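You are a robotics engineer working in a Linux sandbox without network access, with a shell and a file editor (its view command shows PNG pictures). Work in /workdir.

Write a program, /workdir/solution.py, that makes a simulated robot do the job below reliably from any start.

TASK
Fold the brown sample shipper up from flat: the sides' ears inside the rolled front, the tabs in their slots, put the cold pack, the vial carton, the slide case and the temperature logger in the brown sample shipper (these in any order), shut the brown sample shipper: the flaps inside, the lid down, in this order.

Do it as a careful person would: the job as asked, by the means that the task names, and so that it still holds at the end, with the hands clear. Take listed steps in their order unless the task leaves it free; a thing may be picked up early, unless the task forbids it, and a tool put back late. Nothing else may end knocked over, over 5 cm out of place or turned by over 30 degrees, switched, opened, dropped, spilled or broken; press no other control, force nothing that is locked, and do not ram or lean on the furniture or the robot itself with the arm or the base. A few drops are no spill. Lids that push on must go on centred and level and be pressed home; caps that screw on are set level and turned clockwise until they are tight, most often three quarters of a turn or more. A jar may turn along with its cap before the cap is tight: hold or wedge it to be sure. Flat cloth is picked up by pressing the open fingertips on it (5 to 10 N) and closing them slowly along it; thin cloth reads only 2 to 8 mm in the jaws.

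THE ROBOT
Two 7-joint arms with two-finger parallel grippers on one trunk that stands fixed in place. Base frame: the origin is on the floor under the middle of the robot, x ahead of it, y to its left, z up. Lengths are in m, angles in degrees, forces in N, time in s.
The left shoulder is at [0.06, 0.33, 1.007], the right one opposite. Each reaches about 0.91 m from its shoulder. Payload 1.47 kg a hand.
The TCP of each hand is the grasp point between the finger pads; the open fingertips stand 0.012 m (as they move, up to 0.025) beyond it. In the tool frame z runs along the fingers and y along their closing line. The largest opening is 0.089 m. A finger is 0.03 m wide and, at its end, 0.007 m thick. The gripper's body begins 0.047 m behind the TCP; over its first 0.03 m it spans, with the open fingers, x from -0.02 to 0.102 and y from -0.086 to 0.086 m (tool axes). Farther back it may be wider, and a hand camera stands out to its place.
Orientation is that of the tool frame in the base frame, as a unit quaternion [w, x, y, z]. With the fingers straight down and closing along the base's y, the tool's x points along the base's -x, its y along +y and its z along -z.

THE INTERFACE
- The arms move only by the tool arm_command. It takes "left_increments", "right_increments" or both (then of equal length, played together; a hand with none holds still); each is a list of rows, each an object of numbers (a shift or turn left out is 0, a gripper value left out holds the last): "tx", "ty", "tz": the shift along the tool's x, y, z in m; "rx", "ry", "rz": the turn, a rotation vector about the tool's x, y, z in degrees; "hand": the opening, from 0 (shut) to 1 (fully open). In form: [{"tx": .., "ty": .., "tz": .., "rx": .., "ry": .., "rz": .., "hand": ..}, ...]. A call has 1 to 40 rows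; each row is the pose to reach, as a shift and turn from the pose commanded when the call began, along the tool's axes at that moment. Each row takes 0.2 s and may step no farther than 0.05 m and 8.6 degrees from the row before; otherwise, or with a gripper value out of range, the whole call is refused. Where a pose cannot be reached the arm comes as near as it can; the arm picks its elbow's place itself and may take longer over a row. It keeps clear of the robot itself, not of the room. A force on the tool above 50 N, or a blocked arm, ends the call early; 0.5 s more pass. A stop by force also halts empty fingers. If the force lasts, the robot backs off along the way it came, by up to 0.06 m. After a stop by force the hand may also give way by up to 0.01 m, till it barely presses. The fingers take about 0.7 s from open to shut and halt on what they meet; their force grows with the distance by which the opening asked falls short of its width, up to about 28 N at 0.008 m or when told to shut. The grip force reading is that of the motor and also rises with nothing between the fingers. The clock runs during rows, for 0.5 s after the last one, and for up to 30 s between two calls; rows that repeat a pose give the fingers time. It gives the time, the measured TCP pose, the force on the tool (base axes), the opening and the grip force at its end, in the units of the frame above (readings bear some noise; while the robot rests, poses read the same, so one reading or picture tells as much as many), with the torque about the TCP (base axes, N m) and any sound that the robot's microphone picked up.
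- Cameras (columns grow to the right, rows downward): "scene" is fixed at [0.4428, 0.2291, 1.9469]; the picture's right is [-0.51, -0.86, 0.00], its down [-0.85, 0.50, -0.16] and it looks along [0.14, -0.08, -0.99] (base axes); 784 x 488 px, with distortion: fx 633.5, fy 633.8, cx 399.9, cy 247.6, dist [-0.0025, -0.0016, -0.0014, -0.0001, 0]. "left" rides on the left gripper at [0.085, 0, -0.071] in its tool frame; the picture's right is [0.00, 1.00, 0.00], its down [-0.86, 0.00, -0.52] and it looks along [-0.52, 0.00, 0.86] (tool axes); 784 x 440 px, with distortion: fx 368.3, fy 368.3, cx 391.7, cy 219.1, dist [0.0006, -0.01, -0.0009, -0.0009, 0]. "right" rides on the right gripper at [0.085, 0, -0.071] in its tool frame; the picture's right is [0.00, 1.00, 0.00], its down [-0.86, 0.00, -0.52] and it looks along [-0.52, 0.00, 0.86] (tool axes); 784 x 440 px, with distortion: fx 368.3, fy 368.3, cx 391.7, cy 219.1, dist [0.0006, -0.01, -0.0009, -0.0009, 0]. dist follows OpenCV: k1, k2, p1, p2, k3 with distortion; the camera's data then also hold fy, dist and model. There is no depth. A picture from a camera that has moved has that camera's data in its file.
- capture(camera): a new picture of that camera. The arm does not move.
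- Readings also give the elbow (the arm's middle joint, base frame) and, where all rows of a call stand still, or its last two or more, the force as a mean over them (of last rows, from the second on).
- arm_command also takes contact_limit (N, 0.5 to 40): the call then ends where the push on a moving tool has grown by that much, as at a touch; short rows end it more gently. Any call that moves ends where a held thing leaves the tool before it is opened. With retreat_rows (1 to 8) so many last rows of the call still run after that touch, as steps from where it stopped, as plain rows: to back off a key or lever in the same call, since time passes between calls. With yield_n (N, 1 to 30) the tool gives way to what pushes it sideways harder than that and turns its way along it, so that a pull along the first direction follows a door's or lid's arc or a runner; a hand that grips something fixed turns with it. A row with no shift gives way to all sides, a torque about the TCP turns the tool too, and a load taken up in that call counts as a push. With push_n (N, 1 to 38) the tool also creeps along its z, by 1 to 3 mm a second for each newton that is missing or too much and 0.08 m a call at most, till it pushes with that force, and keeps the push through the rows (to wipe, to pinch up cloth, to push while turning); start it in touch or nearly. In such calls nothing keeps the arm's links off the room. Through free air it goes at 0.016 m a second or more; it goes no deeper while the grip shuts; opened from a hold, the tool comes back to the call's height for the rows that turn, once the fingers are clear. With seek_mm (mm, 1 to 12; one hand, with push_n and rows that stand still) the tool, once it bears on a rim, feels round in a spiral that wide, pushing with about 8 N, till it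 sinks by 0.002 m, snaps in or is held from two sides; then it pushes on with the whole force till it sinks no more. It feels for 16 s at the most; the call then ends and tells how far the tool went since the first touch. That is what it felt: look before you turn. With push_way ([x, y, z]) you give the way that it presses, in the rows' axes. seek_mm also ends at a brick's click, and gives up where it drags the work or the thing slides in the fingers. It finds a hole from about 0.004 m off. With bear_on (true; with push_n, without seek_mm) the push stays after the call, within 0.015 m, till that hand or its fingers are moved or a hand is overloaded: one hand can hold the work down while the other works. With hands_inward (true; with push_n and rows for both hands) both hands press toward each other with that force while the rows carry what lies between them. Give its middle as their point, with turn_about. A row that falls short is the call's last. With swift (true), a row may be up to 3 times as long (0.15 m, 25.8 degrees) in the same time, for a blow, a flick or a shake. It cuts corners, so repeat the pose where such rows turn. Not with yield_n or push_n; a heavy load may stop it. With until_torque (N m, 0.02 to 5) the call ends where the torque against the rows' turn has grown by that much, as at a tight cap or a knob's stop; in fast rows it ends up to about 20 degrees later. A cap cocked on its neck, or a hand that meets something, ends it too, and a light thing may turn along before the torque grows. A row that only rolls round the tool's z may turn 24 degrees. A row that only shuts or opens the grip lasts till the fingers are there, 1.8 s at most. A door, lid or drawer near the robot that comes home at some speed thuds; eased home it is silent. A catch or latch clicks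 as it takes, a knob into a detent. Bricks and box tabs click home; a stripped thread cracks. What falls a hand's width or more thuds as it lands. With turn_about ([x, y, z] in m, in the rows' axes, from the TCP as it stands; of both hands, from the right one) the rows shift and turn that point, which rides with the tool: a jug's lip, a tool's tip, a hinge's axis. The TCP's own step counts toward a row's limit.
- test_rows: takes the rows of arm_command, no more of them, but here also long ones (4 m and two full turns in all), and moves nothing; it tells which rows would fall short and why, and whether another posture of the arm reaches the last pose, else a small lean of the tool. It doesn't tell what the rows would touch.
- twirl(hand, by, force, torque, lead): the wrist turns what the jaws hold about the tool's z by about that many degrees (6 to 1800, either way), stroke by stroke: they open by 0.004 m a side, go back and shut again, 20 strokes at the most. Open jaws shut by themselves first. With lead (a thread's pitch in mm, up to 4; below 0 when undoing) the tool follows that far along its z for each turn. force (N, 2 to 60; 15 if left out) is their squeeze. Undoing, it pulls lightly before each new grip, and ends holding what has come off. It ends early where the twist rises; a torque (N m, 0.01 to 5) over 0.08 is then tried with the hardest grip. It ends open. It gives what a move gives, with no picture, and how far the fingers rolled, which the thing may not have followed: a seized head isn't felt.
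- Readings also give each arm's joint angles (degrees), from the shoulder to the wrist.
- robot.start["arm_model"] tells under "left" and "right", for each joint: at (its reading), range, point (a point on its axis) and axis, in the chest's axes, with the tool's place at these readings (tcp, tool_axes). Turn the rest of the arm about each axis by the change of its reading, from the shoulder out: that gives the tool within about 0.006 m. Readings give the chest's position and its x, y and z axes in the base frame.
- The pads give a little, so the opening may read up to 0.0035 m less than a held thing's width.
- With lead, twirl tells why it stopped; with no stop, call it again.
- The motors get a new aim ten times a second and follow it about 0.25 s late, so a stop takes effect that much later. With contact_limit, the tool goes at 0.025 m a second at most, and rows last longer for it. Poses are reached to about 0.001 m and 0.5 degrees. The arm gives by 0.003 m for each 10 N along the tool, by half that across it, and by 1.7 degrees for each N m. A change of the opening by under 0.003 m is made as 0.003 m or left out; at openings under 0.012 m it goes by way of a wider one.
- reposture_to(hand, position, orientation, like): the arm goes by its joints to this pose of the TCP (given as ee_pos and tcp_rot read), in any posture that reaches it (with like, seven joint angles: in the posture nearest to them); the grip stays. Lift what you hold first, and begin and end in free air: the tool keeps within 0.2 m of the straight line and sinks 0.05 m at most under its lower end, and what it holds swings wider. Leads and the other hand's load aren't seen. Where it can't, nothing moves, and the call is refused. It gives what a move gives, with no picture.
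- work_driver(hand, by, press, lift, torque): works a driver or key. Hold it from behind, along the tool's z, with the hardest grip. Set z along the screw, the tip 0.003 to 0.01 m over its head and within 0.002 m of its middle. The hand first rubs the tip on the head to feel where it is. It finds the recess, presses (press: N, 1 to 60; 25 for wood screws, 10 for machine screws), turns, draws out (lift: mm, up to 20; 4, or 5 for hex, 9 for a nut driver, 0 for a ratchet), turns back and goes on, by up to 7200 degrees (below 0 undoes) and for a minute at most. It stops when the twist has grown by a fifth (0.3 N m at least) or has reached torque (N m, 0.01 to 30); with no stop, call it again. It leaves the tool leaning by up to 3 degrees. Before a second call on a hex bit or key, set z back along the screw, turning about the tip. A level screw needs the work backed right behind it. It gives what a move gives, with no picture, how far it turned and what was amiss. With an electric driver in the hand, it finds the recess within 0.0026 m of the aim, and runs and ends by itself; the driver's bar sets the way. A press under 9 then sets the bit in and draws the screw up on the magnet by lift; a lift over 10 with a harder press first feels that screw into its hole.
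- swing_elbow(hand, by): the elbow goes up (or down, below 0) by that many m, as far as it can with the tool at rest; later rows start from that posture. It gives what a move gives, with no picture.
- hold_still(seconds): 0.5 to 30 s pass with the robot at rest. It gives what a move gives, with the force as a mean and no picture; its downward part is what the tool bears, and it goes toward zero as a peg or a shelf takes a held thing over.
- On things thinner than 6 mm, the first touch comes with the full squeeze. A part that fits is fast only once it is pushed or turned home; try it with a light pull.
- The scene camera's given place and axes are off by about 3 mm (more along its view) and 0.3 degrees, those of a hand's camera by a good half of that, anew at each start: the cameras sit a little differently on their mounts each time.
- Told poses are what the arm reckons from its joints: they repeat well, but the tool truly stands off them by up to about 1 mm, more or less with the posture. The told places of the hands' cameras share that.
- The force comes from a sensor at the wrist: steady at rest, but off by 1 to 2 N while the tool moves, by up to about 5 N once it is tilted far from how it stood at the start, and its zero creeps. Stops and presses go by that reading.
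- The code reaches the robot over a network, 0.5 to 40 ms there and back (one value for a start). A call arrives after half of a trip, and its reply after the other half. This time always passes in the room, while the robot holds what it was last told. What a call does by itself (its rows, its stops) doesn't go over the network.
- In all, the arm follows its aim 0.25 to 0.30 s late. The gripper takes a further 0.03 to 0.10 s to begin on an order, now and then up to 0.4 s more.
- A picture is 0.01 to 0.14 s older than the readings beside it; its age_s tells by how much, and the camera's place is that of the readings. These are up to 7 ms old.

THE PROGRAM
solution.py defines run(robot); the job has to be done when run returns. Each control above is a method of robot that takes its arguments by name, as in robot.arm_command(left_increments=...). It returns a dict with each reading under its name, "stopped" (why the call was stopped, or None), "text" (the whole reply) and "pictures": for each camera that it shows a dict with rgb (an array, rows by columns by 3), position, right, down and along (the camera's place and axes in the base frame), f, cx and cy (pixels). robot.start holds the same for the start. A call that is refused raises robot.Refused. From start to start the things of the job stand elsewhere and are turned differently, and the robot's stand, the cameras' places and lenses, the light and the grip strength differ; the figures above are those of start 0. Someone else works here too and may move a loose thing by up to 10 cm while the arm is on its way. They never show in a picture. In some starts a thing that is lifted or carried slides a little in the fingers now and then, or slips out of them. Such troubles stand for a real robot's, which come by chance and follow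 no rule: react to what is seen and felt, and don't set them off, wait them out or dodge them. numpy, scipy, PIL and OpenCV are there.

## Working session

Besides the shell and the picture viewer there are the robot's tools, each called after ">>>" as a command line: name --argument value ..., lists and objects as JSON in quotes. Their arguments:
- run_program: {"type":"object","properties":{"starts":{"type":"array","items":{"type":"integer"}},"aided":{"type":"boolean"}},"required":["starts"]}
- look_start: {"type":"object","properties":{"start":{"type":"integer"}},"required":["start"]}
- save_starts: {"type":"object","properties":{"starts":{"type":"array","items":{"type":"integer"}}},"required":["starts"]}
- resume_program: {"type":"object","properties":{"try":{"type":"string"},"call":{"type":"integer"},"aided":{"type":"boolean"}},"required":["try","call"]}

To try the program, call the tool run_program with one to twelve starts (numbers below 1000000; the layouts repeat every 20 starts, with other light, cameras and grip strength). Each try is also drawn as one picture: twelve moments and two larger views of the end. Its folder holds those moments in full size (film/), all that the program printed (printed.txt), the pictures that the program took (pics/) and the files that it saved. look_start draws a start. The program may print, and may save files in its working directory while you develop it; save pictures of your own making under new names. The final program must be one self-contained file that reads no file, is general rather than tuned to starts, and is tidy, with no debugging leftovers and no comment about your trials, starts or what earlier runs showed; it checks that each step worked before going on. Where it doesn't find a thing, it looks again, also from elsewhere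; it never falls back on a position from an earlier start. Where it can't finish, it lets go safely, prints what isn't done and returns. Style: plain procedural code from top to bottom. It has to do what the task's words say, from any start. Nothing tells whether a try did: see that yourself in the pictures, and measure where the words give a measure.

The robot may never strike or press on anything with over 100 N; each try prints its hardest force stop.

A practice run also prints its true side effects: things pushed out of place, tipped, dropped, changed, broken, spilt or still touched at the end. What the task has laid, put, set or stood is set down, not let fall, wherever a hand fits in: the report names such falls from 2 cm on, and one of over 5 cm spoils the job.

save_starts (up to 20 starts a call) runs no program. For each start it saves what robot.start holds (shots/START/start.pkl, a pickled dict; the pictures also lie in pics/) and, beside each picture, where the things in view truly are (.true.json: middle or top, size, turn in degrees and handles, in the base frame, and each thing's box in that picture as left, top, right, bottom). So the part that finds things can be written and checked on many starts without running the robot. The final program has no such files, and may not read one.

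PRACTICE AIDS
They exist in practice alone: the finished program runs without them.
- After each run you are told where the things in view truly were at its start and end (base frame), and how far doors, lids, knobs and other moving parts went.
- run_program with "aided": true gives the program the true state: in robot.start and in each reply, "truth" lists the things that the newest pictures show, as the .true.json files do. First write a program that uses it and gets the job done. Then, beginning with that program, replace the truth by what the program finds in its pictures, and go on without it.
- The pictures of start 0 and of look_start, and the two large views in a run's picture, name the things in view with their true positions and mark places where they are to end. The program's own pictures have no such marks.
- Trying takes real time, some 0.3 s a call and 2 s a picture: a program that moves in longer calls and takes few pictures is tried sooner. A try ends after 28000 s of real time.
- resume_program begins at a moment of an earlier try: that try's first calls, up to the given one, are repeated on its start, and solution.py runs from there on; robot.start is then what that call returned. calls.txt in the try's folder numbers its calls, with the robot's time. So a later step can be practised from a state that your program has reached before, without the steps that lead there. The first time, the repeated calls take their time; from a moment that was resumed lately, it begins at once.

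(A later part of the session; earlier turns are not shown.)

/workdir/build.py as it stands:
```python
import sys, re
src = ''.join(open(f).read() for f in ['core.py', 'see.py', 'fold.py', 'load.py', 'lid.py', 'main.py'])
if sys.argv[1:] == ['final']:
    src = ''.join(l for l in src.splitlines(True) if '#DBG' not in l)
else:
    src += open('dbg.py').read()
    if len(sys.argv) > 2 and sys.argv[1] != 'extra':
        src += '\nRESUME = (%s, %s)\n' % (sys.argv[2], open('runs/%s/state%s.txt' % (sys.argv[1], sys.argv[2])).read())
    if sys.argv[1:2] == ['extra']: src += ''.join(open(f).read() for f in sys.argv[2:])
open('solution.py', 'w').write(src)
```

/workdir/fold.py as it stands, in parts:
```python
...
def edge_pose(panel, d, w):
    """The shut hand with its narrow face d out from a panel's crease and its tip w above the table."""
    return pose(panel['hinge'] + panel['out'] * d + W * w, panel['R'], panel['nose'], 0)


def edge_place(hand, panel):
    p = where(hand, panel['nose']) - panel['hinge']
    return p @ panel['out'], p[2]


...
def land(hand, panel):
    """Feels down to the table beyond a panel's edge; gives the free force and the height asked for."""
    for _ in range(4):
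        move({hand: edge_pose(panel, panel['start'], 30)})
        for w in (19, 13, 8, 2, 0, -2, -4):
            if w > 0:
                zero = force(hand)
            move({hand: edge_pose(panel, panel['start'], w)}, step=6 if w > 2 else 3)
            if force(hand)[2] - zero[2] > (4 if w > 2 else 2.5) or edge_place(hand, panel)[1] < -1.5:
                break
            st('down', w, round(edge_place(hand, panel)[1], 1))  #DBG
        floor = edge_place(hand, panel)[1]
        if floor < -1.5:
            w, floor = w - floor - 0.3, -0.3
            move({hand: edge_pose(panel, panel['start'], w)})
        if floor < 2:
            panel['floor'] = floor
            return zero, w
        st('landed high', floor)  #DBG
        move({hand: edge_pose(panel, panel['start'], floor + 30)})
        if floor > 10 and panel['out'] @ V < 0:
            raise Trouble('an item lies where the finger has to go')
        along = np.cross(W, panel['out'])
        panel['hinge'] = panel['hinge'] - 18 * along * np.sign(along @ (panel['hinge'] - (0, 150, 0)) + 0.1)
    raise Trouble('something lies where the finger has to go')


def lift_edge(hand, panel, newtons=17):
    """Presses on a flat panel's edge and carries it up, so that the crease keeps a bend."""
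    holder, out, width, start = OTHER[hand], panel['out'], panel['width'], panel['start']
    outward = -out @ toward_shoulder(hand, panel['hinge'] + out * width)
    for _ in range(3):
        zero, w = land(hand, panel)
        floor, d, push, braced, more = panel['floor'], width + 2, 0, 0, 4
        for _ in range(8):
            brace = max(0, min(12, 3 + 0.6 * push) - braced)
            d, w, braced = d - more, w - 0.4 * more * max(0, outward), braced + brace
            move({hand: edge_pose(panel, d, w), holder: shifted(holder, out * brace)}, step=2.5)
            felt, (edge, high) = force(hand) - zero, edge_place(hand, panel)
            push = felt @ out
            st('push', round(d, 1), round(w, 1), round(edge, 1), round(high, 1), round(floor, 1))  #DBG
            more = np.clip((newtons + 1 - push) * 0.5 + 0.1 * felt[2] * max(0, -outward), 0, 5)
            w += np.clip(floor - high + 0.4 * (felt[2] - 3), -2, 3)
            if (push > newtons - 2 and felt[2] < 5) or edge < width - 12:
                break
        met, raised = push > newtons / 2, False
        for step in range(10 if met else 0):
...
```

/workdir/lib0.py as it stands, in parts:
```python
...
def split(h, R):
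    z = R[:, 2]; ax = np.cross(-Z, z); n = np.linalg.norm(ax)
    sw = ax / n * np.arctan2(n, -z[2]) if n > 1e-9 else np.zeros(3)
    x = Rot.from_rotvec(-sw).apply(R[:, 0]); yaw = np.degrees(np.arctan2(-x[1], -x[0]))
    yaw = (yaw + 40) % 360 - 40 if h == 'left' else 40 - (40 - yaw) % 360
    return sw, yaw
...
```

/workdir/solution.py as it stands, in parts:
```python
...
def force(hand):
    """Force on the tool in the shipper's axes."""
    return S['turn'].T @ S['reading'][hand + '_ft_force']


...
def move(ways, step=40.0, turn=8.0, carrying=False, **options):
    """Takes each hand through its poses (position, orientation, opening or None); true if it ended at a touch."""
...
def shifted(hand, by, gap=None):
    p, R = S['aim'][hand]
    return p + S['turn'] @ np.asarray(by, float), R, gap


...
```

```bash
cd /workdir && awk '/===== 1 /{f=1} /===== 2/{f=0} f' runs/079_start443/log.txt | cut -c1-150 | head -60; echo ......; grep -n "=====\|stop\|STOP\|Trouble" runs/079_start443/log.txt | cut -c1-170 | head -40; echo; grep -n "=====\|stop\|STOP\|Trouble" runs/079_start433/log.txt | cut -c1-170 | head -30
```

```text
===== 1 raise the far side 27.2 call 18
 33.8 hold L(-2 -1 28) R(0 0 0) 
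   look [475.2 199.3 -21.3] err [ 0.2  0.3 -0.3] n 96 [226, 65, 42] stray [0, 0, 0] call 25
 42.2 down 19 19.4 L(-2 -2 28) R(-1 -1 -1) 
 43.8 down 13 13.3 L(-2 -2 28) R(-1 -1 -1) 
 44.6 down 8 8.6 L(-2 -1 28) R(-0 -1 -1) 
 45.6 down 2 1.9 L(-2 -1 28) R(-1 -1 -1) 
 46.3 down 0 -0.4 L(-2 -1 28) R(-1 -1 -1) 
 49.4 push 42.5 -1.1 44.4 -0.1 -0.3 L(-9 -1 32) R(2 0 -2) 
 50.5 push 37.5 -3.6 44.5 -0.6 -0.3 L(-11 -1 32) R(7 -0 -0) 
 51.7 push 32.5 -5.1 44.5 -0.9 -0.3 L(-17 -3 34) R(12 2 -0) 
 52.7 push 29.6 -6.1 44.3 -1.1 -0.3 L(-17 -2 34) R(15 2 -0) 
 53.5 lift 0.9 L(-17 -2 35) R(16 2 -2) RS=3
   STOP stopped in row 2 (left hand): the force on the tool passed its limit at 50 N (the readings
TROUBLE stopped in row 2 (left hand): the force on the tool passed its limit at 50 N (the readings are from after the stop); the commanded pose is now
 54.6 end L(0 -0 2) R(-1 -1 -1) LS=0 RS=0 LFe=0? RFe=0 LBe=0 RBe=0 FW=0? WT=0? IW=0? BW=0 LID=0 LW=0 RW=0?
   look [476.7 198.5 -21.5] err [-0.3 -0.5 -0.5] n 170 [203, 267, 26] stray [0, 0, 0] call 50
 72.2 hold L(-1 -1 26) R(0 0 0) 
   look [477.1 198.7 -21.5] err [ 0.1 -0.3 -0.5] n 73 [166, 42, 26] stray [0, 0, 0] call 57
 79.1 down 19 19.1 L(-1 -1 26) R(-1 -1 -2) 
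 79.9 down 13 13.2 L(-1 -1 26) R(-0 -1 -1) 
 80.7 down 8 9.0 L(-1 -1 26) R(-0 -1 -1) 
 81.7 down 2 2.1 L(-1 -1 26) R(-1 -1 -1) 
 82.4 down 0 0.8 L(-1 -1 26) R(-1 -1 -1) 
 85.3 push 42.5 -1.0 44.3 -0.6 -0.3 L(-8 -1 29) R(2 -1 -1) 
 86.5 push 37.5 -2.9 44.2 -0.9 -0.3 L(-10 -1 30) R(7 1 -1) 
 87.7 push 32.5 -4.4 44.0 -0.9 -0.3 L(-15 -2 32) R(10 1 0) 
 88.7 push 28.9 -5.1 43.9 -1.1 -0.3 L(-16 -1 32) R(14 2 0) 
 89.4 push 27.1 -5.4 44.1 -1.0 -0.3 L(-17 -1 34) R(15 2 -0) 
 90.2 lift 2.0 L(-17 -1 34) R(16 2 -1) RS=4
 91.2 lift 3.9 L(-10 0 31) R(1 -2 -1) RS=0
 94.0 down 19 19.9 L(5 -0 26) R(-1 -1 -1) 
 94.8 down 13 13.1 L(5 -0 26) R(-1 -1 -1) 
 95.5 down 8 8.3 L(5 -0 26) R(-1 -1 -1) 
 96.5 down 2 2.4 L(5 -0 25) R(-1 -1 -1) 
 97.3 down 0 0.1 L(5 -0 26) R(-1 -1 -1) 
100.2 push 42.5 -1.3 47.6 -0.1 -0.3 L(-2 0 26) R(4 -1 -2) 
101.4 push 37.5 -3.6 47.3 -0.3 -0.3 L(-6 -0 27) R(10 1 -0) 
102.4 push 33.6 -5.0 47.0 -0.3 -0.3 L(-13 0 30) R(13 3 0) 
103.1 push 31.6 -6.0 47.1 -0.5 -0.3 L(-17 -1 33) R(15 3 1) 
103.9 lift 0.6 L(-17 -1 33) R(15 2 -2) 
105.7 lift 4.1 L(-11 -1 31) R(-1 -1 -1)  | (3 -1) -0.5 
109.1 down 19 19.8 L(5 0 24) R(-1 -1 -1)  | (3 -1) -0.5 
109.9 down 13 13.8 L(5 0 24) R(-0 -1 -1)  | (3 -1) -0.5 
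110.8 down 8 8.7 L(5 0 24) R(-1 -1 -1)  | (3 -1) -0.5 
111.8 down 2 1.9 L(5 0 24) R(-1 -1 -1)  | (3 -1) -0.5 
112.7 down 0 -0.1 L(5 0 24) R(-1 -1 -1)  | (3 -1) -0.5 
115.7 push 42.5 -1.2 46.9 0.4 -0.3 L(-2 1 26) R(5 1 -2)  | (3 -1) -0.5 
116.8 push 37.5 -4.1 46.8 -0.3 -0.3 L(-11 -1 30) R(10 2 -1)  | (3 -1) -0.5 
117.8 push 33.6 -5.7 46.6 -0.3 -0.3 L(-16 -1 32) R(12 3 -0)  | (3 -1) -0.5 
118.8 push 31.1 -6.8 46.7 -0.4 -0.3 L(-16 -1 31) R(15 3 1)  | (3 -1) -0.5 
119.6 lift 0.6 L(-16 -1 32) R(16 3 -2)  | (2 -1) -1.5 
120.5 lift 3.9 L(-9 -0 29) R(1 -1 -2)  | (5 -1) -1.5 
123.3 free L(3 -1 25) R(-1 -1 -1)  | (5 -1) -1.5 
124.7 preload 3 L(2 -1 26) R(6 1 -2) RS=2 | (5 -1) -1.5 
125.5 preload 4.5 L(1 -1 26) R(7 0 -2)  | (3 -1) -1.5 
126.3 preload 6 L(0 -1 26) R(8 0 -2)  | (3 -1) -1.5 
127.6 45 [0.2431, -0.1799, 1.187] L(-0 -1 27) R(-0 -1 -2)  | (2 -1) -2.5 
131.0 max [-28.7  22.7] L(0 -1 26) R(-0 -1 -1)  | (2 -1) -2.5 
137.1 rest L(0 -1 26) R(-0 -1 -2)  | (2 -1) -2.5 
......
1:===== 0 find the blank 0.0 call 0
8:===== 1 raise the far side 27.2 call 18
21:   STOP stopped in row 2 (left hand): the force on the tool passed its limit at 50 N (the readings
22:TROUBLE stopped in row 2 (left hand): the force on the tool passed its limit at 50 N (the readings are from after the stop); the commanded pose is now the measured one
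91:===== 2 raise the near side and bend the back ears in 183.6 call 153
119:===== 3 bend the front ears in and crease the front 275.3 call 211
174:===== 4 bring the front within reach 402.8 call 295
176:===== 5 roll the front and seat its tabs 402.8 call 298
193:   STOP stopped in row 2 (right hand): the held thing left the tool; the commanded pose is now the
197:   EXTRA 457.7 {'heard': 'click, click', 'stopped in row 1 (right hand)': 'the held thing left the tool; the commanded pose is now the measured one'}
198:   STOP stopped in row 1 (right hand): the held thing left the tool; the commanded pose is now the
206:===== 6 put the items in 485.1 call 351
248:===== 7 make room for the lid 604.2 call 428
252:===== 8 crease the near wing 629.2 call 438
274:===== 9 crease the far wing 679.3 call 483
394:===== 10 crease the flap 870.9 call 658

1:===== 0 find the blank 0.0 call 0
7:===== 1 raise the far side 26.1 call 17
33:===== 2 raise the near side and bend the back ears in 83.5 call 64
60:===== 3 bend the front ears in and crease the front 173.8 call 121
114:===== 4 bring the front within reach 301.2 call 203
116:===== 5 roll the front and seat its tabs 301.2 call 206
133:   STOP stopped in row 2 (right hand): the held thing left the tool; the commanded pose is now the
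144:===== 6 put the items in 386.3 call 257
186:===== 7 make room for the lid 510.1 call 334
190:===== 8 crease the near wing 534.6 call 344
211:===== 9 crease the far wing 584.3 call 387
224:   STOP stopped in row 2 (left hand): the force on the tool passed its limit at 52 N (the readings
225:TROUBLE stopped in row 2 (left hand): the force on the tool passed its limit at 52 N (the readings are from after the stop); the commanded pose is now the measured on
254:===== 10 crease the flap 673.0 call 464
```

```bash
cd /workdir && cat core.py | sed -n 1,263p
```

```text
"""Folds the sample shipper up from flat, loads the four items into it and shuts it.

Lengths are in mm, angles in degrees, forces in N. The shipper's frame lies on the table under the middle of its base:
u points to its far side, v to its lid and w up. S holds the robot, its last reading and what is known of the job.
"""
import re
from itertools import product

import cv2
import numpy as np
from scipy.optimize import least_squares
from scipy.spatial import ConvexHull, QhullError
from scipy.spatial.transform import Rotation

U, V, W = np.eye(3)
Z = W
DOWN = np.diag([-1.0, 1.0, -1.0])
SHOULDER = {'left': np.array([60.0, 330.0, 1007.0]), 'right': np.array([60.0, -330.0, 1007.0])}
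OTHER = {'left': 'right', 'right': 'left'}
REACH, FULL_REACH = 610.0, 638.0
POSTURE = [40, -45, -21, 122, -15, 99, -143]
OPEN = 89.0
TABLE = 850.0
CAMERAS = ('scene', 'left', 'right')
ITEMS = {
    'cold pack': {'size': (75, 45, 17), 'spot': (-27, 38)},
    'vial carton': {'size': (52, 36, 22), 'spot': (32, 50)},
    'slide case': {'size': (82, 30, 17), 'spot': (32, -23)},
    'temperature logger': {'size': (60, 32, 16), 'spot': (-30, -35)},
}
WALLS = (76.5, 89.0)
S = {}


class Trouble(Exception):
    """A step did not work."""


class OutOfReach(Trouble):
    """An arm fell short of a pose."""


def sind(a):
    return np.sin(np.radians(a))


def cosd(a):
    return np.cos(np.radians(a))


def vec(*a):
    return np.array(a, float)


def unit(a):
    return np.asarray(a, float) / np.linalg.norm(a)


def rot(axis, degrees):
    return Rotation.from_rotvec(unit(axis) * np.radians(degrees)).as_matrix()


def axes(z, x):
    z = unit(z)
    x = unit(np.asarray(x, float) - z * (z @ x))
    return np.column_stack([x, np.cross(z, x), z])


def tip_z(gap):
    """How far the fingertips stand beyond the TCP at this opening."""
    return np.sqrt(55.0 ** 2 - (gap / 2 - 9) ** 2) - 29.6


TIP = vec(0, 0, tip_z(0))
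NOSE = vec(-15, 0, tip_z(0))


def measured(hand):
    w, x, y, z = S['reading'][hand + '_tcp_rot']
    return np.array(S['reading'][hand + '_ee_pos']) * 1000, Rotation.from_quat([x, y, z, w]).as_matrix()


def force(hand):
    """Force on the tool in the shipper's axes."""
    return S['turn'].T @ S['reading'][hand + '_ft_force']


def opening(hand):
    return S['reading'][hand + '_grip_width'] * 1000


def lean_and_yaw(hand, R):
    """Splits an orientation into its lean and a yaw within the range of this arm's wrist."""
    z = R[:, 2]
    axis = np.cross(-Z, z)
    size = np.linalg.norm(axis)
    lean = axis / size * np.arctan2(size, -z[2]) if size > 1e-9 else np.zeros(3)
    x = Rotation.from_rotvec(-lean).apply(R[:, 0])
    yaw = np.degrees(np.arctan2(-x[1], -x[0]))
    return lean, (yaw + 45) % 360 - 45 if hand == 'left' else 45 - (45 - yaw) % 360


def between(hand, a, b, t):
    (lean_a, yaw_a), (lean_b, yaw_b) = lean_and_yaw(hand, a[1]), lean_and_yaw(hand, b[1])
    lean = Rotation.from_rotvec(lean_a + (lean_b - lean_a) * t).as_matrix()
    return a[0] + (b[0] - a[0]) * t, lean @ rot(Z, yaw_a + (yaw_b - yaw_a) * t) @ DOWN


def rows_needed(hand, a, b, step, turn):
    way = [between(hand, a, b, t)[1] for t in np.linspace(0, 1, 9)]
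    angle = 8 * max(np.degrees(Rotation.from_matrix(p.T @ q).magnitude()) for p, q in zip(way, way[1:]))
    return max(np.linalg.norm(b[0] - a[0]) / step, angle / turn)


def increment(hand, p, R):
    p0, R0 = S['aim'][hand]
    numbers = np.r_[R0.T @ (p - p0) / 1000, Rotation.from_matrix(R0.T @ R).as_rotvec(degrees=True)]
    return dict(zip(('tx', 'ty', 'tz', 'rx', 'ry', 'rz'), numbers.tolist()))


def can_reach(hand, way):
    return 'fall short' not in S['robot'].test_rows(**{hand + '_increments': [increment(hand, p, R) for p, R, _ in way]})['text']


def move(ways, step=40.0, turn=8.0, carrying=False, **options):
    """Takes each hand through its poses (position, orientation, opening or None); true if it ended at a touch."""
    ways = {hand: way if isinstance(way, list) else [way] for hand, way in ways.items()}
    rows, legs, last = {hand: [] for hand in ways}, [], dict(S['aim'])
    for i in range(max(len(way) for way in ways.values())):
        goal = {hand: way[min(i, len(way) - 1)] for hand, way in ways.items()}
        n = int(np.ceil(max(1, max(rows_needed(hand, last[hand], goal[hand], step, turn) for hand in ways) - 1e-6)))
        legs += [i] * n
        for hand in ways:
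            rows[hand] += [between(hand, last[hand], goal[hand], j / n) + (goal[hand][2],) for j in range(1, n + 1)]
            last[hand] = goal[hand]
    for first in range(0, len(legs), 40):
        call = {}
        for hand in ways:
            part = rows[hand][first:first + 40]
            call[hand + '_increments'] = [increment(hand, p, R) | ({} if gap is None else {'hand': min(gap / OPEN, 1.0)}) for p, R, gap in part]
            S['aim'][hand] = part[-1][:2]
        reply = S['reading'] = S['robot'].arm_command(**call, **options)
        heard(reply, ways, options)  #DBG
        stopped = reply['stopped'] or ''
        S['clicks'] += str(reply.get('heard', '')).count('click')
        still = {hand: [S['aim'][hand] + (None,)] for hand in OTHER if hand not in ways}
        short = [hand for hand in ways if any(hand + ' hand out of reach' in key for key in reply)]
        for hand in OTHER if stopped else short:
            S['aim'][hand] = measured(hand)
        if 'left the tool' in stopped and not carrying:
            row = re.search(r'row (\d+)', stopped)
            leg = legs[min(first + int(row.group(1)) - 1, len(legs) - 1) if row else first]
            return move({hand: way[min(leg, len(way) - 1):] for hand, way in (ways | still).items()}, step, turn, **options)
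        if stopped and 'contact_limit' in options and 'left the tool' not in stopped:
            return True
        if stopped:
            raise Trouble(stopped)
        if short:
            raise OutOfReach('the %s hand cannot reach' % short[0])
    return False


def wait(seconds):
    S['reading'] = S['robot'].hold_still(seconds=seconds)
    note(S['reading'])  #DBG


def to_base(point):
    return S['origin'] + S['turn'] @ np.asarray(point, float)


def to_box(point):
    return S['turn'].T @ (np.asarray(point, float) - S['origin'])


def pose(point, R, local=TIP, gap=None):
    """The pose that puts a point of the tool at a point of the shipper's frame; R is in the shipper's axes."""
    R = S['turn'] @ R
    return to_base(point) - R @ np.asarray(local, float), R, gap


def where(hand, local):
    p, R = measured(hand)
    return to_box(p + R @ local)


def shifted(hand, by, gap=None):
    p, R = S['aim'][hand]
    return p + S['turn'] @ np.asarray(by, float), R, gap


def toward_shoulder(hand, point):
    return unit((to_box(SHOULDER[hand]) - point) * vec(1, 1, 0))


def stretch(hand, p, R):
    """How far the wrist is from the shoulder in this pose."""
    d = p - 247 * R[:, 2] - SHOULDER[hand]
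    along = d @ R[:, 2]
    return np.hypot(along, np.sqrt(d @ d - along ** 2) - 76)


def lean_for_reach(hand, points, R, way):
    """The least lean of the hand's top along way that brings the wrist within reach at all these points."""
    for angle in range(0, 41, 2):
        if all(stretch(hand, *pose(point, rot(np.cross(W, way), angle) @ R)[:2]) < REACH for point in points):
            break
    return rot(np.cross(W, way), angle)


def in_reach(hand, goal, limit=REACH):
    """A pose in free air, drawn toward the shoulder as far as the arm needs."""
    p, R, gap = goal
    while stretch(hand, p, R) > limit:
        p = p + 5 * unit((SHOULDER[hand] - p) * vec(1, 1, 0))
    return p, R, gap


def air(hand, *goals):
    """Takes the shut hand through points over the shipper, fingers down; each goal also names the camera's side."""
    move({hand: [in_reach(hand, pose(point, axes(-W, camera), gap=0)) for point, camera in goals]})


def rest_pose(hand):
    """Up and back, from where the hand's camera overlooks the table."""
    side = 1 if hand == 'left' else -1
    return vec(330, 330 * side, 1130), rot(Z, 15 * side) @ DOWN, OPEN


def reposture(hand):
    """Brings an arm to rest by its joints, in the posture that their ranges are reckoned from."""
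    p, R, _ = rest_pose(hand)
    turn = np.roll(Rotation.from_matrix(R).as_quat(), 1)
    S['reading'] = S['robot'].reposture_to(hand=hand, position=(p / 1000).tolist(), orientation=turn.tolist(), like=POSTURE)
    S['aim'] = {hand: measured(hand) for hand in OTHER}
    log('   unwound', hand, S['reading'][hand + '_joint angles'], S['reading']['stopped'])  #DBG


def unwind():
    for hand in OTHER:
        if np.abs(np.subtract(S['reading'][hand + '_joint angles'], POSTURE)).max() > 12:
            reposture(hand)


def park(hand):
    p, R = S['aim'][hand]
    if np.linalg.norm(p - rest_pose(hand)[0]) > 5:
        move({hand: in_reach(hand, (vec(p[0], p[1], max(p[2], 1000)), R, None))})
        try:
            move({hand: rest_pose(hand)})
        except OutOfReach:
            reposture(hand)


def leaving_order():
    """The right hand goes first, unless the left one has come over into its way."""
    return ('left', 'right') if S['aim']['left'][0][1] < -80 else ('right', 'left')


def rest():
    for hand in leaving_order():
        park(hand)
    unwind()
```

```bash
cd /workdir && sed -n 61,90p runs/079_start443/log.txt | cut -c1-130; echo ...; sed -n 274,394p runs/079_start443/log.txt | grep -v " down " | cut -c1-130 | head -100; echo; sed -n 211,254p runs/079_start433/log.txt | grep -v " down " | cut -c1-130
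```

```text
123.3 free L(3 -1 25) R(-1 -1 -1)  | (5 -1) -1.5 
124.7 preload 3 L(2 -1 26) R(6 1 -2) RS=2 | (5 -1) -1.5 
125.5 preload 4.5 L(1 -1 26) R(7 0 -2)  | (3 -1) -1.5 
126.3 preload 6 L(0 -1 26) R(8 0 -2)  | (3 -1) -1.5 
127.6 45 [0.2431, -0.1799, 1.187] L(-0 -1 27) R(-0 -1 -2)  | (2 -1) -2.5 
131.0 max [-28.7  22.7] L(0 -1 26) R(-0 -1 -1)  | (2 -1) -2.5 
137.1 rest L(0 -1 26) R(-0 -1 -2)  | (2 -1) -2.5 
139.2 down 19 19.7 L(0 -1 26) R(-1 -1 -1)  | (2 -1) -2.5 
140.0 down 13 13.6 L(-0 -1 26) R(-1 -1 -1)  | (2 -1) -2.5 
140.8 down 8 8.5 L(0 -1 26) R(-1 -1 -1)  | (2 -1) -2.5 
141.7 down 2 2.5 L(0 -1 26) R(-1 -1 -1)  | (2 -1) -2.5 
142.5 down 0 1.0 L(0 -1 26) R(-1 -1 -1)  | (2 -1) -2.5 
143.3 down -2 -1.1 L(0 -1 26) R(-0 -1 -1)  | (2 -1) -2.5 
146.2 push 42.5 -2.9 46.4 -1.8 -0.3 L(-6 -0 27) R(3 -0 -1)  | (2 -1) -2.5 
147.4 push 37.5 -3.5 46.4 -0.6 -0.3 L(-11 -1 29) R(8 1 -1)  | (2 -1) -2.5 
148.3 push 32.9 -5.2 46.3 -1.1 -0.3 L(-16 -1 31) R(12 2 -1)  | (2 -1) -2.5 
149.3 push 30.3 -5.8 46.3 -1.4 -0.3 L(-17 -1 32) R(14 2 -1)  | (2 -1) -2.5 
150.1 push 28.6 -6.0 46.1 -1.4 -0.3 L(-15 -1 30) R(16 3 -1)  | (2 -1) -2.5 
150.9 lift 0.8 L(-15 -1 30) R(16 2 -2) RS=4 | (2 -1) -2.5 
151.8 lift 6.4 L(-15 -1 30) R(16 1 -3) RS=11 | (2 -1) -2.5 
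152.8 lift 13.1 L(-15 -1 30) R(16 1 -2) RS=20 | (2 -1) -2.5 
153.8 lift 20.2 L(-15 -1 30) R(14 -1 0) RS=30 | (2 -1) -2.5 
160.1 free L(1 -1 25) R(-0 -1 -1) RS=11 | (2 -1) -2.5 
161.5 preload 3 L(1 -1 25) R(4 1 -1) RS=13 | (2 -1) -2.5 
162.3 preload 4.5 L(0 -1 25) R(5 0 -1)  | (2 -1) -2.5 
163.1 preload 6 L(0 -1 25) R(6 1 -1)  | (1 -1) -2.5 
164.4 45 [0.2439, -0.181, 1.187] L(-1 -1 25) R(5 -0 -3) RS=44 | (1 -1) -2.5 
167.0 max [-27.   27.7] L(-1 -1 25) R(1 -1 3) RS=134 | (1 -2) -3.5 
173.2 rest L(-1 -1 28) R(-0 -1 -1) RS=77 | (1 -2) -3.5 
   look [476.5 196.9 -24.8] err [ 0.5 -0.1  0.2] n 175 [198, 267, 20] stray [0, 0, 0] call 153
...
===== 9 crease the far wing 679.3 call 483
687.1 hold L(-4 -1 29) R(0 -0 0) 
   look [475.8 -46.   -0.2] err [ 0.8  1.  -0.2] n 176 [261, 52, 206] stray [0, 0, 0] call 490
700.3 push 35 -1.7 37.3 -0.7 -0.3 L(-10 0 32) R(4 0 -1) 
701.4 push 30.0 -3.9 37.6 -0.3 -0.3 L(-16 0 35) R(10 2 -1) 
702.4 push 26.6 -6.0 37.5 -0.6 -0.3 L(-18 1 35) R(14 3 -0) 
703.2 push 25.0 -6.9 37.5 -0.8 -0.3 L(-19 1 36) R(17 3 0) 
704.0 lift 0.3 L(-18 1 36) R(17 3 -2) RW=2
705.8 lift 1.5 L(-13 0 33) R(-1 -1 -1) RW=0
718.0 push 35 -1.7 39.1 -0.5 -0.3 L(-5 -2 29) R(6 1 -2) 
719.2 push 30.0 -4.3 39.0 -0.1 -0.3 L(-14 1 34) R(12 2 -0) 
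720.2 push 27.4 -6.1 38.9 -0.4 -0.3 L(-18 0 36) R(15 3 -0) 
720.9 lift 0.8 L(-18 0 36) R(16 3 -1) RW=2
721.9 lift 1.4 L(-13 -1 33) R(-1 -1 -1) RW=0
730.8 push 35 -1.6 39.3 -0.4 -0.3 L(-7 -2 30) R(5 0 -2) 
732.0 push 30.0 -4.3 38.8 -0.4 -0.3 L(-14 0 34) R(12 2 -1) 
733.0 push 27.4 -6.2 38.7 -0.9 -0.3 L(-17 1 34) R(15 2 -0) 
733.7 lift 0.5 L(-17 1 34) R(16 3 -2) RW=3
734.9 lift 1.5 L(-12 0 31) R(-1 -1 -2) RW=0
738.2 free L(-0 -2 27) R(-1 -1 -1) 
739.6 preload 3 L(-1 -2 27) R(8 2 -2) 
740.3 preload 4.5 L(-1 -2 28) R(9 2 -2) RW=2
741.9 45 [0.2569, -0.174, 1.167] L(-1 -2 28) R(-1 -1 -1) 
744.5 max [-5.  28.4] L(-1 -2 28) R(-1 -1 -1) 
745.8 rest L(-1 -2 28) R(-1 -1 -2) 
754.3 push 35 -1.5 38.2 -0.7 -0.3 L(-7 -1 30) R(4 -0 -1) 
755.5 push 30.0 -3.8 38.0 -0.8 -0.3 L(-14 1 33) R(10 1 -1) 
756.5 push 26.6 -5.2 38.1 -1.0 -0.3 L(-18 1 35) R(15 2 -0) 
757.3 lift 1.0 L(-18 1 35) R(16 3 -2) 
759.1 lift 3.2 L(-13 0 33) R(-1 -1 -1) RW=0 | (0 -1) -1.8 
768.6 push 35 -1.5 39.1 -0.3 -0.3 L(-6 -1 30) R(5 0 -2)  | (0 -1) -1.8 
769.8 push 30.0 -4.4 38.8 -0.6 -0.3 L(-16 0 34) R(12 1 -0)  | (0 -1) -1.8 
770.8 push 27.2 -5.7 38.8 -0.7 -0.3 L(-17 1 34) R(16 2 -1)  | (0 -1) -1.8 
771.5 lift 0.6 L(-17 1 34) R(16 2 -2) RW=3 | (0 -1) -1.8 
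772.5 lift 1.4 L(-13 1 32) R(-0 -2 -1) RW=0 | (1 -1) -1.8 
781.8 push 35 -1.9 38.8 -0.6 -0.3 L(-4 -1 28) R(6 -0 -2)  | (1 -1) -1.8 
783.0 push 30.0 -4.3 38.7 -0.8 -0.3 L(-13 0 32) R(12 1 -0)  | (1 -1) -1.8 
784.0 push 27.5 -5.2 38.5 -0.9 -0.3 L(-17 1 34) R(15 2 -1)  | (1 -1) -1.8 
784.7 lift 0.9 L(-17 0 34) R(16 2 -2) RW=4 | (1 -1) -1.8 
786.5 lift 2.4 L(-13 -0 32) R(-1 -1 -1) RW=0 | (2 -1) -1.8 
790.0 free L(2 -2 25) R(-1 -1 -1)  | (2 -1) -1.8 
791.4 preload 3 L(1 -1 26) R(7 2 -2) RW=2 | (1 -1) -1.8 
792.1 preload 4.5 L(-0 -1 26) R(8 1 -2)  | (0 -1) -1.8 
792.9 preload 6 L(-3 -2 27) R(9 2 -2)  | (-2 -1) -2.8 
794.3 45 [0.258, -0.1731, 1.1639] L(-2 -2 26) R(-1 -1 -1)  | (-2 -1) -2.8 
796.9 max [-5.5 29.9] L(-2 -2 26) R(-1 -1 -1)  | (-2 -1) -2.8 
798.2 rest L(-2 -2 27) R(-1 -1 -1)  | (-2 -1) -2.8 
808.5 push 35 -1.5 37.4 -1.1 -0.3 L(-9 0 30) R(4 -1 -2)  | (-2 -1) -2.8 
809.7 push 30.0 -3.5 37.0 -0.2 -0.3 L(-14 -0 33) R(11 3 -1)  | (-2 -1) -2.8 
810.7 push 26.7 -5.8 37.1 -0.4 -0.3 L(-17 1 33) R(16 5 -1)  | (-3 -1) -2.8 
811.5 lift 0.6 L(-16 0 33) R(16 5 -2)  | (-4 -1) -2.8 
813.3 lift 1.7 L(-12 -0 30) R(-1 -1 -1) RW=0 | (-3 -1) -2.8 
823.9 push 35 -3.7 39.2 -1.9 -0.3 L(-6 -1 29) R(6 1 -0)  | (-3 -1) -2.8 
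825.1 push 30.0 -4.2 38.8 -1.5 -0.3 L(-16 1 33) R(13 2 -1)  | (-3 -1) -2.8 
826.1 push 28.1 -4.5 38.9 -1.5 -0.3 L(-17 -0 33) R(16 2 -1)  | (-3 -1) -2.8 
826.8 lift 1.7 L(-16 -0 33) R(17 2 -1) RW=5 | (-3 -1) -2.8 
827.8 lift 5.4 L(-16 0 33) R(16 2 -3) RW=11 | (-3 -1) -2.8 
828.8 lift 10.4 L(-16 -0 33) R(16 2 -2) RW=19 | (-3 -1) -2.8 
830.6 lift 14.2 L(-12 -1 31) R(-1 -1 -1) RW=6 | (-2 -1) -2.8 
841.2 push 35 -3.5 39.8 -1.2 -0.3 L(-5 -1 28) R(8 2 -1)  | (-2 -1) -2.8 
842.3 push 30.2 -5.1 39.6 -0.1 -0.3 L(-16 1 33) R(14 4 -0) RW=9 | (-2 -1) -2.8 
843.3 push 28.3 -6.7 39.5 0.1 -0.3 L(-17 1 32) R(16 5 0)  | (-2 -1) -2.8 
844.1 lift 1.5 L(-16 0 32) R(16 5 -0) RW=12 | (-3 -1) -2.8 
845.1 lift 5.7 L(-16 -0 32) R(15 4 -1) RW=18 | (-4 -1) -3.8 
846.0 lift 10.8 L(-16 -0 33) R(16 5 -1) RW=27 | (-4 -1) -3.8 
847.0 lift 16.9 L(-15 -0 32) R(13 4 1) RW=38 | (-4 -1) -3.8 
851.8 free L(1 -3 26) R(-1 -1 -1) RW=17 | (-4 -1) -3.8 
853.2 preload 3 L(0 -3 26) R(6 -0 -0) RW=21 | (-4 -1) -3.8 
854.0 preload 4.5 L(0 -3 26) R(8 2 -0)  | (-4 -1) -3.8 
855.4 45 [0.258, -0.1721, 1.164] L(-0 -3 26) R(5 0 -3) RW=52 | (-4 -1) -3.8 
857.9 max [-1.4 29.8] L(0 -3 26) R(4 -0 -2) RW=100 | (-4 -1) -3.8 
859.3 rest L(1 -3 26) R(-1 -1 -1) RW=50 | (-4 -1) -3.8 
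   look [472.4 -46.   -3.5] err [0.4 1.  0.5] n 214 [237, 126, 196] stray [0, 0, 0] call 658
===== 10 crease the flap 870.9 call 658

===== 9 crease the far wing 584.3 call 387
591.3 hold L(-5 -3 35) R(1 -0 -0) 
   look [383.8 -48.4  -0.9] err [0.8 0.6 0.1] n 165 [179, 50, 124] stray [0, 0, 0] call 394
604.3 push 35 -5.0 36.9 -0.7 -0.5 L(-10 -2 37) R(3 -1 4) 
605.5 push 30.0 -6.2 36.1 -0.8 -0.5 L(-13 -1 39) R(9 3 4) 
606.4 push 25.2 -6.9 36.1 -0.7 -0.5 L(-23 1 45) R(15 5 3) 
   STOP stopped in row 2 (left hand): the force on the tool passed its limit at 52 N (the readings
TROUBLE stopped in row 2 (left hand): the force on the tool passed its limit at 52 N (the readings are from after the stop); the c
607.4 end L(-1 -0 4) R(1 -1 2) LS=90? RS=90? LFe=90? RFe=90? LBe=91? RBe=92 FW=89? WT=92? IW=87? BW=0 LID=0 LW=47 RW=0 FL=0
   unwound right [40.0, -43.8, -22.8, 122.6, -15.8, 98.3, -144.1] None
   look [383.6 -48.5  -1. ] err [1.6 0.5 0. ] n 166 [168, 77, 125] stray [0, 0, 0] call 418
626.9 hold L(-3 -3 29) R(1 -0 -0) 
   look [383.8 -48.3  -0.9] err [1.8 0.7 0.1] n 129 [134, 6, 125] stray [0, 0, 0] call 425
640.7 push 35 -5.0 38.2 -0.7 -0.7 L(-11 -1 33) R(3 0 5) 
641.8 push 30.0 -5.8 36.4 -0.9 -0.7 L(-14 -1 34) R(8 3 5) 
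643.0 push 25.0 -6.5 36.3 -0.7 -0.7 L(-18 -1 37) R(15 6 4) 
644.0 push 22.9 -7.2 36.3 -0.6 -0.7 L(-21 0 39) R(17 6 3) 
644.7 lift -0.8 L(-20 -0 38) R(19 6 1) 
645.7 lift 3.7 L(-20 -0 38) R(18 6 -0) RW=8
646.6 lift 8.3 L(-20 -1 38) R(18 6 -1) RW=15
647.6 lift 13.5 L(-20 -1 38) R(16 4 0) RW=24 | (-3 -2) -0.1 
648.5 lift 20.3 L(-19 -1 38) R(15 3 3) RW=35 | (-3 -2) -0.1 
653.2 free L(-7 -2 30) R(1 0 1) RW=15 | (-3 -2) -0.1 
654.5 preload 3 L(-7 -2 30) R(5 2 1)  | (-3 -2) -0.1 
655.3 preload 4.5 L(-7 -2 31) R(7 3 1)  | (-3 -2) -0.1 
656.1 preload 6 L(-7 -2 31) R(9 4 1) RW=18 | (-3 -2) -0.1 
657.4 45 [0.2, -0.1899, 1.2289] L(-7 -2 30) R(7 3 -1) RW=47 | (-3 -2) -0.1 
660.0 max [-0.8 29.6] L(-7 -2 30) R(6 1 0) RW=96 | (-3 -2) -0.1 
662.1 rest L(-4 -3 29) R(1 0 0) RW=47 | (-3 -2) -0.1 
   look [382.6 -48.6  -1.3] err [ 1.6  1.4 -0.3] n 157 [159, 78, 126] stray [0, 0, 0] call 464
===== 10 crease the flap 673.0 call 464
```

```bash
cd /workdir && cat lid.py main.py
```

```text
def side_pose(side, v, high, gap, tilt=0):
    """The right fingers astride a side; tilt turns them with the shipper about its front edge."""
    R = rot(U, 30) @ axes(-W, -V)
    return pose(vec(0, -93, 0) + rot(U, tilt) @ (vec(76.5 * side, 93 + v, 28) - high * R[:, 2]), rot(U, tilt) @ R, (0, 0, tip_z(3)), gap)


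def take_side(side, v):
    move({'right': [in_reach('right', side_pose(side, v, 100, 26)), side_pose(side, v, 35, 26), side_pose(side, v, 0, 26)]})
    move({'right': side_pose(side, v, 0, 0)})
    st('side', opening('right'))  #DBG
    if not 1 < opening('right') < 6:
        raise Trouble('the side is not in the fingers')


def slide_shipper(x, y):
    """Draws the shipper by its near side to this place, square to the robot."""
    if np.abs(S['place'] - (x, y, 0)).max() > 8:
        take_side(-1, 0)
        set_place(vec(x, y, 0))
        move({'right': side_pose(-1, 0, 0, 0)}, step=15, turn=2)
        move({'right': side_pose(-1, 0, 0, 26)})
        move({'right': in_reach('right', side_pose(-1, 0, 70, 26))})
        st('slid')  #DBG


def slide_for_creases():
    """The lid's end comes to lie where the base lay, so that the hand has free room around it."""
    x, y, _ = S['home']
    nearer = np.clip(x - 540, 0, 40)
    slide_shipper(x - nearer, max(y - 245, -100) if nearer < 30 else -100)


def slide_for_shutting():
    """The far wing comes within reach of the upright right hand."""
    x = S['place'][0]
    slide_shipper(x, -100 if x < 520 else -160)


def crease_near_wing():
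    hold('right', 25, 215, -V, 40, 29)
    air('left', ((-130, 260, 200), -U))
    raise_panel('near wing', (30, 60), 'left', flat_panel(-71.5, 235, -U, 37), 96, 0)
    air('left', ((-50, 330, 130), -U))
    let_go('right', 100)


def crease_far_wing():
    lifter, sv = far_lifter(248)
    hold(OTHER[lifter], -15, 260 - 15 * sv, -sv * V, 40, 29)
    air(lifter, ((110, 260 + 110 * sv, 130), -U))
    raise_panel('far wing', (30, 60), lifter, flat_panel(71.5, 260 + 12 * sv, U, 37, rot(U, -30 * sv) @ axes(-W, -U)), 96, 0)
    air(lifter, ((60, 260 + 110 * sv, 130), -U))
    let_go(OTHER[lifter], 100)


def crease_flap():
    hold('right', 0, 195, -V, 40, 29)
    air('left', ((0, 380, 130), V))
    raise_panel('flap', (80, 115), 'left', flat_panel(0, 309.5, V, 36), 170, 5)
    let_go('right', 100)


def lid_axes(a):
    """The lid's hinge, its direction and its outer normal when it has swung by a from flat."""
    wall = min(90, max(0.6 * a, a - 11))
    return vec(0, 91.5 + 45 * cosd(wall), 1.5 + 45 * sind(wall)), vec(0, cosd(a), sind(a)), vec(0, sind(a), -cosd(a))


def lid_pose(a):
    """The shut left fingers behind the lid."""
    hinge, along, normal = lid_axes(a)
    R = rot(U, -42) @ axes(-W, -V)
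    if a < 50:
        return pose(hinge + 173 * along + 1.5 * normal, R, TIP + vec(15, 0, -22), 0)
    return pose(hinge + 151 * along + normal * (1.5 + 15 * abs(R[:, 0] @ normal)), R, TIP, 0)


def straddle_pose(a, edge, depth, push=0):
    """One left finger on the lid, the other beside its near wing: edge out from the middle and depth under the lid."""
    hinge, along, normal = lid_axes(a)
    lean = np.degrees(np.arcsin((depth + 1.5) / OPEN))
    R = rot(U, np.clip(a - 180, -46, -27)) @ rot(V, -lean) @ axes(-W, -V)
    point = hinge + 136 * along + (OPEN * cosd(lean) - edge) * U + normal * (1.5 + 15 * abs(R[:, 0] @ normal) - push)
    return pose(point, R, (0, np.sign(R[0, 1]) * OPEN / 2, tip_z(OPEN)), OPEN)


def far_wing_pose(a, edge, depth):
    """The shut right fingers beside the far wing: edge out from the middle and depth under the lid."""
    hinge, along, normal = lid_axes(a)
    R = rot(V, 3) @ axes(-W, U)
    deepest = min(R @ vec(0, y * side, z) @ normal for side in (-1, 1) for y, z in ((5, 0), (12, -7)))
    return pose(hinge + 122 * along + edge * U - normal * (depth + deepest), R, NOSE, 0)


def get_under_lid():
    """Tips the shipper so that the left fingers get under the flat lid, and lifts the lid's end."""
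    take_side(1, 15)
    R = rot(U, -40) @ axes(-W, -V)
    move({'left': [pose((0, 360, 120), R, TIP, 0), pose((0, 345, 13), R, TIP, 0)]})
    move({'right': side_pose(1, 15, 0, 0, 7)}, step=6, turn=2)
    move({'left': pose((0, 295, 13), R, TIP, 0)}, step=15)
    move({'right': side_pose(1, 15, 0, 0), 'left': lid_pose(12)}, step=6, turn=2)
    move({'right': side_pose(1, 15, 0, 16)})
    move({'right': side_pose(1, -45, 0, 16)}, step=20)
    move({'right': side_pose(1, -45, 0, 0)})
    st('regrip')  #DBG
    move({'left': [lid_pose(a) for a in (20, 30, 40, 49)]}, step=20)


def get_behind_lid():
    take_side(1, -45)
    p, R, _ = lid_pose(50)
    move({'left': [(p + S['turn'] @ by, R, 0) for by in (vec(0, 80, 70), vec(0, 60, 0))]})


def swing_lid():
    """Swings the lid over till it is half shut, and brings a finger beside each wing."""
    move({'left': [lid_pose(a) for a in (60, 70, 80, 90, 100)]}, step=20)
    move({'left': [straddle_pose(105, 110, -1.5), straddle_pose(110, 110, -1.5), straddle_pose(120, 105, 35), straddle_pose(134, 105, 35)]}, step=15)
    st('lid')  #DBG
    wait(3)
    move({'right': side_pose(1, -45, 0, 20)})
    move({'right': side_pose(1, -45, 40, 20)}, step=15)
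    aside = in_reach('right', shifted('right', (65, -10, 10), 0))
    move({'right': [aside, in_reach('right', far_wing_pose(134, 118, 35), FULL_REACH), far_wing_pose(134, 105, 35)]})
    st('free')  #DBG


def tuck_wings():
    """Squeezes both wings square between the hands and lowers the lid till the sides have caught them."""
    def both(a, edge, depth, squeeze):
        return {'left': straddle_pose(a, edge - 3 - squeeze, depth), 'right': far_wing_pose(a, edge - squeeze, depth)}

    for fold, squeeze in ((46, 0), (57, 0.5), (68, 1), (79, 2), (90, 3)):
        move(both(134, 71.5 + 37 * cosd(fold) + 1.5 * sind(fold), 6 + 37 * sind(fold), squeeze), step=3)
        st('fold', fold)  #DBG
    for squeeze in (6.5, 9, 12):
        move(both(134, 73, 43, squeeze), step=4)
        st('squeeze', squeeze)  #DBG
        zero = force('left')
        for a in (137, 140, 144, 148, 153):
            move(both(a, 73, 43, squeeze), step=8)
            st('lower', a)  #DBG
            if force('left')[2] - zero[2] > 6:
                break
        else:
            move(both(153, 88, 43, 0), step=5)
            st('off')  #DBG
            move({'right': in_reach('right', shifted('right', (25, 0, 60)))})
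            return
    raise Trouble('the wings do not go inside')


def press_lid():
    """Presses the lid down till it is flush; it must get there with little force."""
    zero = force('left')
    for a, push in ((158, 0), (163, 0), (168, 0), (172, 0), (176, 0), (180, 0), (180, 3), (180, 6)):
        move({'left': straddle_pose(a, 92, 15, push)}, step=6)
        st('lid', a, push)  #DBG
        if force('left')[2] - zero[2] > (12 if a < 180 else 8 + 3 * push):
            raise Trouble('the lid does not go down')
    wait(4)
    let_go('left', 100)


def lid_state():
    """How the lid stands in new pictures."""
    for state, back, lid in (('caught', (85, 92), (55, 75, 92)), ('raised', (35, 55, 75), (5, 35)), ('flat', (0, 15), (0, 10))):
        S['folds'] |= {'back': back, 'lid': lid}
        if shipper_found():
            return state
    raise Trouble('the lid does not look as it should')


def shut_lid():
    state = lid_state() if 'lid' in S['folds'] else 'flat'
    log('lid is', state)  #DBG
    S['folds'] |= {'back': (0, 45, 90), 'lid': (0, 45, 90)}
    if state == 'caught':
        p, R, _ = straddle_pose(150, 92, 15)
        move({'left': [(p + 70 * Z, R, OPEN), (p, R, OPEN)]})
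    else:
        if state == 'flat':
            get_under_lid()
        else:
            get_behind_lid()
        swing_lid()
        tuck_wings()
    press_lid()
    S['folds'] |= {name: (90,) for name in S['folds']}


def clear_hands():
    """Sets down or lets go of what the fingers hold and takes both hands away."""
    for hand in ('right', 'left'):
        try:
            p, R = measured(hand)
            if S['reading'][hand + '_gripper_force'] > 5 and opening(hand) > 1:
                if hand == S['carrier']:
                    move({hand: (vec(p[0], p[1], TABLE + 20), R, None)}, contact_limit=3)
                p, R = measured(hand)
                move({hand: (p, R, opening(hand) + 12)})
            if p[2] < 1020:
                move({hand: in_reach(hand, (p - 70 * R[:, 2], R, None), FULL_REACH)}, step=15)
            park(hand)
        except (Trouble, S['robot'].Refused) as trouble:
            print('The %s hand did not get clear: %s.' % (hand, trouble))
    S['carrier'] = None


def succeeds(step):
    """Does a step and looks at the outcome; after trouble it looks anew and tries again."""
    before = dict(S['folds'])
    for attempt in range(12 if step is load_items else 6):
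        try:
            if attempt and step is not find_shipper:
                rest()
                look()
            step()
            rest()
            if shipper_found():
                return True
            S['folds'] = {name: tuple({*angles, *before.get(name, (0,))}) for name, angles in S['folds'].items()}
            print('Trouble: the shipper does not look as it should.')
        except (Trouble, ValueError, QhullError, S['robot'].Refused) as trouble:
            print('Trouble: %s.' % trouble)
            log('TROUBLE', trouble, [(k, S['reading'][k]) for k in S['reading'] if 'joint a' in k or 'ee_pos' in k]); st('end')  #DBG
            clear_hands()
    return False


def run(robot):
    S.clear()
    S.update(robot=robot, reading=robot.start, clicks=0, carries=0, carrier=None, folds={}, loaded=[], askew={}, missed={}, table={})
    S['mount'] = {camera: np.zeros(6) for camera in CAMERAS}
    S['aim'] = {hand: measured(hand) for hand in OTHER}
    steps = [
        ('find the blank', find_shipper),
        ('raise the far side', raise_far_side),
        ('raise the near side and bend the back ears in', raise_near_side),
        ('bend the front ears in and crease the front', curl_front),
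        ('bring the front within reach', draw_nearer),
        ('roll the front and seat its tabs', lock_front),
        ('put the items in', load_items),
        ('make room for the lid', slide_for_creases),
        ('crease the near wing', crease_near_wing),
        ('crease the far wing', crease_far_wing),
        ('crease the flap', crease_flap),
        ('make room for the hands', slide_for_shutting),
        ('tuck the flaps in and shut the lid', shut_lid),
    ]
    first = begin(robot)  #DBG
    for number, (what, step) in enumerate(steps):
        if number < first: continue  #DBG
        mark(number, what)  #DBG
        if not succeeds(step):
            print('Not done: %s.' % '; '.join(what for what, _ in steps[number:]))
            return
    wait(10); look(); st('end')  #DBG
    print('The shipper is folded, loaded and shut.')
```

```bash
cd /workdir && cat > ls1.py <<'EOF'
import re, glob, collections, sys
rows=[]
for f in sorted(glob.glob('runs/0[67]*_start*/log.txt')):
    run=f.split('/')[1]
    if run[:3] < sys.argv[1]: continue
    step=None; cur=None
    for line in open(f):
        m=re.match(r'===== (\d+) (.*?) [\d.]+ call',line)
        if m: step=m.group(2)[:22]; cur=None; continue
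        m=re.match(r'\s*[\d.]+ push (\S+) (\S+) (\S+) (\S+) (\S+) L\((\S+) (\S+) (\S+)\) R\((\S+) (\S+) (\S+)\)',line)
        if m:
            g=[float(x) for x in m.groups()]
            if cur is None or cur['lifts']:
                cur=dict(run=run,step=step,lifts=[],hold=0); rows.append(cur)
            L,R=g[5:8],g[8:11]
            lifter,holder=(R,L) if L[2]>R[2] else (L,R)
            cur.update(floor=g[4],high=g[3],fz=lifter[2],who='R' if lifter is R else 'L',hold=max(cur['hold'],sum(x*x for x in holder)**.5))
            continue
        m=re.match(r'\s*[\d.]+ lift (\S+)',line)
        if m and cur is not None: cur['lifts'].append(float(m.group(1)))
st=collections.defaultdict(lambda:[0,0])
for r in rows:
    if not r['lifts']: continue
    k=(r['step'],r['who'],'clamp' if r['floor']==-0.3 and r['fz']<2 else 'felt')
    st[k][0]+=1; st[k][1]+= max(r['lifts'])<8
for k in sorted(st): print(k,st[k])
print(sorted((round(r['hold']),r['run'],r['step'],r['who']) for r in rows)[-14:])
print(collections.Counter((r['run'],r['step'],r['floor'],r['high'],r['fz']) for r in rows if r['lifts'] and max(r['lifts'])<8 and '443' not in r['run']))
EOF
python3 ls1.py 060; ls runs | tail -50 | tr '\n' ' '
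```

```text
('bend the front ears in', 'R', 'felt') [71, 1]
('crease the far wing', 'L', 'felt') [10, 0]
('crease the far wing', 'R', 'clamp') [9, 7]
('crease the far wing', 'R', 'felt') [25, 0]
('crease the flap', 'L', 'felt') [28, 0]
('crease the near wing', 'L', 'clamp') [1, 0]
('crease the near wing', 'L', 'felt') [31, 0]
('raise the far side', 'L', 'clamp') [1, 0]
('raise the far side', 'L', 'felt') [9, 0]
('raise the far side', 'R', 'clamp') [5, 4]
('raise the far side', 'R', 'felt') [21, 0]
('raise the near side an', 'L', 'felt') [32, 0]
[(43, '064_start357', 'crease the far wing', 'R'), (43, '067_start307', 'crease the far wing', 'R'), (43, '067_start319', 'crease the far wing', 'R'), (44, '060_start71', 'crease the far wing', 'R'), (44, '067_start302', 'crease the far wing', 'R'), (44, '067_start314', 'crease the far wing', 'R'), (44, '067_start357', 'raise the far side', 'R'), (45, '060_start211', 'crease the far wing', 'R'), (45, '060_start211', 'raise the far side', 'R'), (45, '064_start352', 'crease the far wing', 'R'), (45, '067_start309', 'crease the far wing', 'R'), (47, '060_start211', 'crease the far wing', 'R'), (50, '075_start429', 'bend the front ears in', 'R'), (51, '079_start433', 'crease the far wing', 'R')]
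Counter({('067_start307', 'bend the front ears in', -0.1, 2.1, 9.0): 1})
067_start304 067_start305 067_start307 067_start309 067_start314 067_start319 067_start357 068_start307 069_start304 070_start400 070_start403 070_start404 070_start406 070_start407 070_start408 070_start410 070_start411 070_start415 070_start416 071_start421 071_start422 071_start425 071_start429 071_start432 071_start433 071_start434 071_start437 071_start438 071_start439 072_start429 073_start429 074_start429 075_start429 076_start429 077_start101 077_start105 077_start106 077_start69 078_start440 078_start441 078_start442 078_start443 078_start444 078_start445 078_start446 078_start447 078_start448 078_start449 079_start433 079_start443 
```

```bash
cd /workdir && python3 - <<'EOF'
s=open('fold.py').read()
def rep(a,b):
    global s
    assert s.count(a)==1,(a,s.count(a))
    s=s.replace(a,b)
rep('''    """Feels down to the table beyond a panel's edge; gives the free force and the height asked for."""''',
    '''    """Feels down to the table beyond a panel's edge, or stays level with it off its rim; gives the free force and the height asked for."""''')
rep("for w in (19, 13, 8, 2, 0, -2, -4):","for w in (19, 13, 8, 2, 0, -2, -4, -6):")
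rep("or edge_place(hand, panel)[1] < -1.5:","or edge_place(hand, panel)[1] < -3.8:")
rep("if floor < -1.5:","if floor < -3.8:")
rep('''            d, w, braced = d - more, w - 0.4 * more * max(0, outward), braced + brace
            move({hand: edge_pose(panel, d, w), holder: shifted(holder, out * brace)}, step=2.5)''',
'''            d, w, braced = d - more, w - 0.4 * more * max(0, outward), braced + brace
            ease = 0.6 * max(0, force(holder)[2] - 33)
            move({hand: edge_pose(panel, d, w), holder: shifted(holder, out * brace + W * ease)}, step=2.5)''')
open('fold.py','w').write(s)
EOF
cat x9.py; python3 build.py extra x9.py
```

```text
_mark = mark
def mark(number, what):
    _mark(number, what)
    if number == 10: raise SystemExit
```

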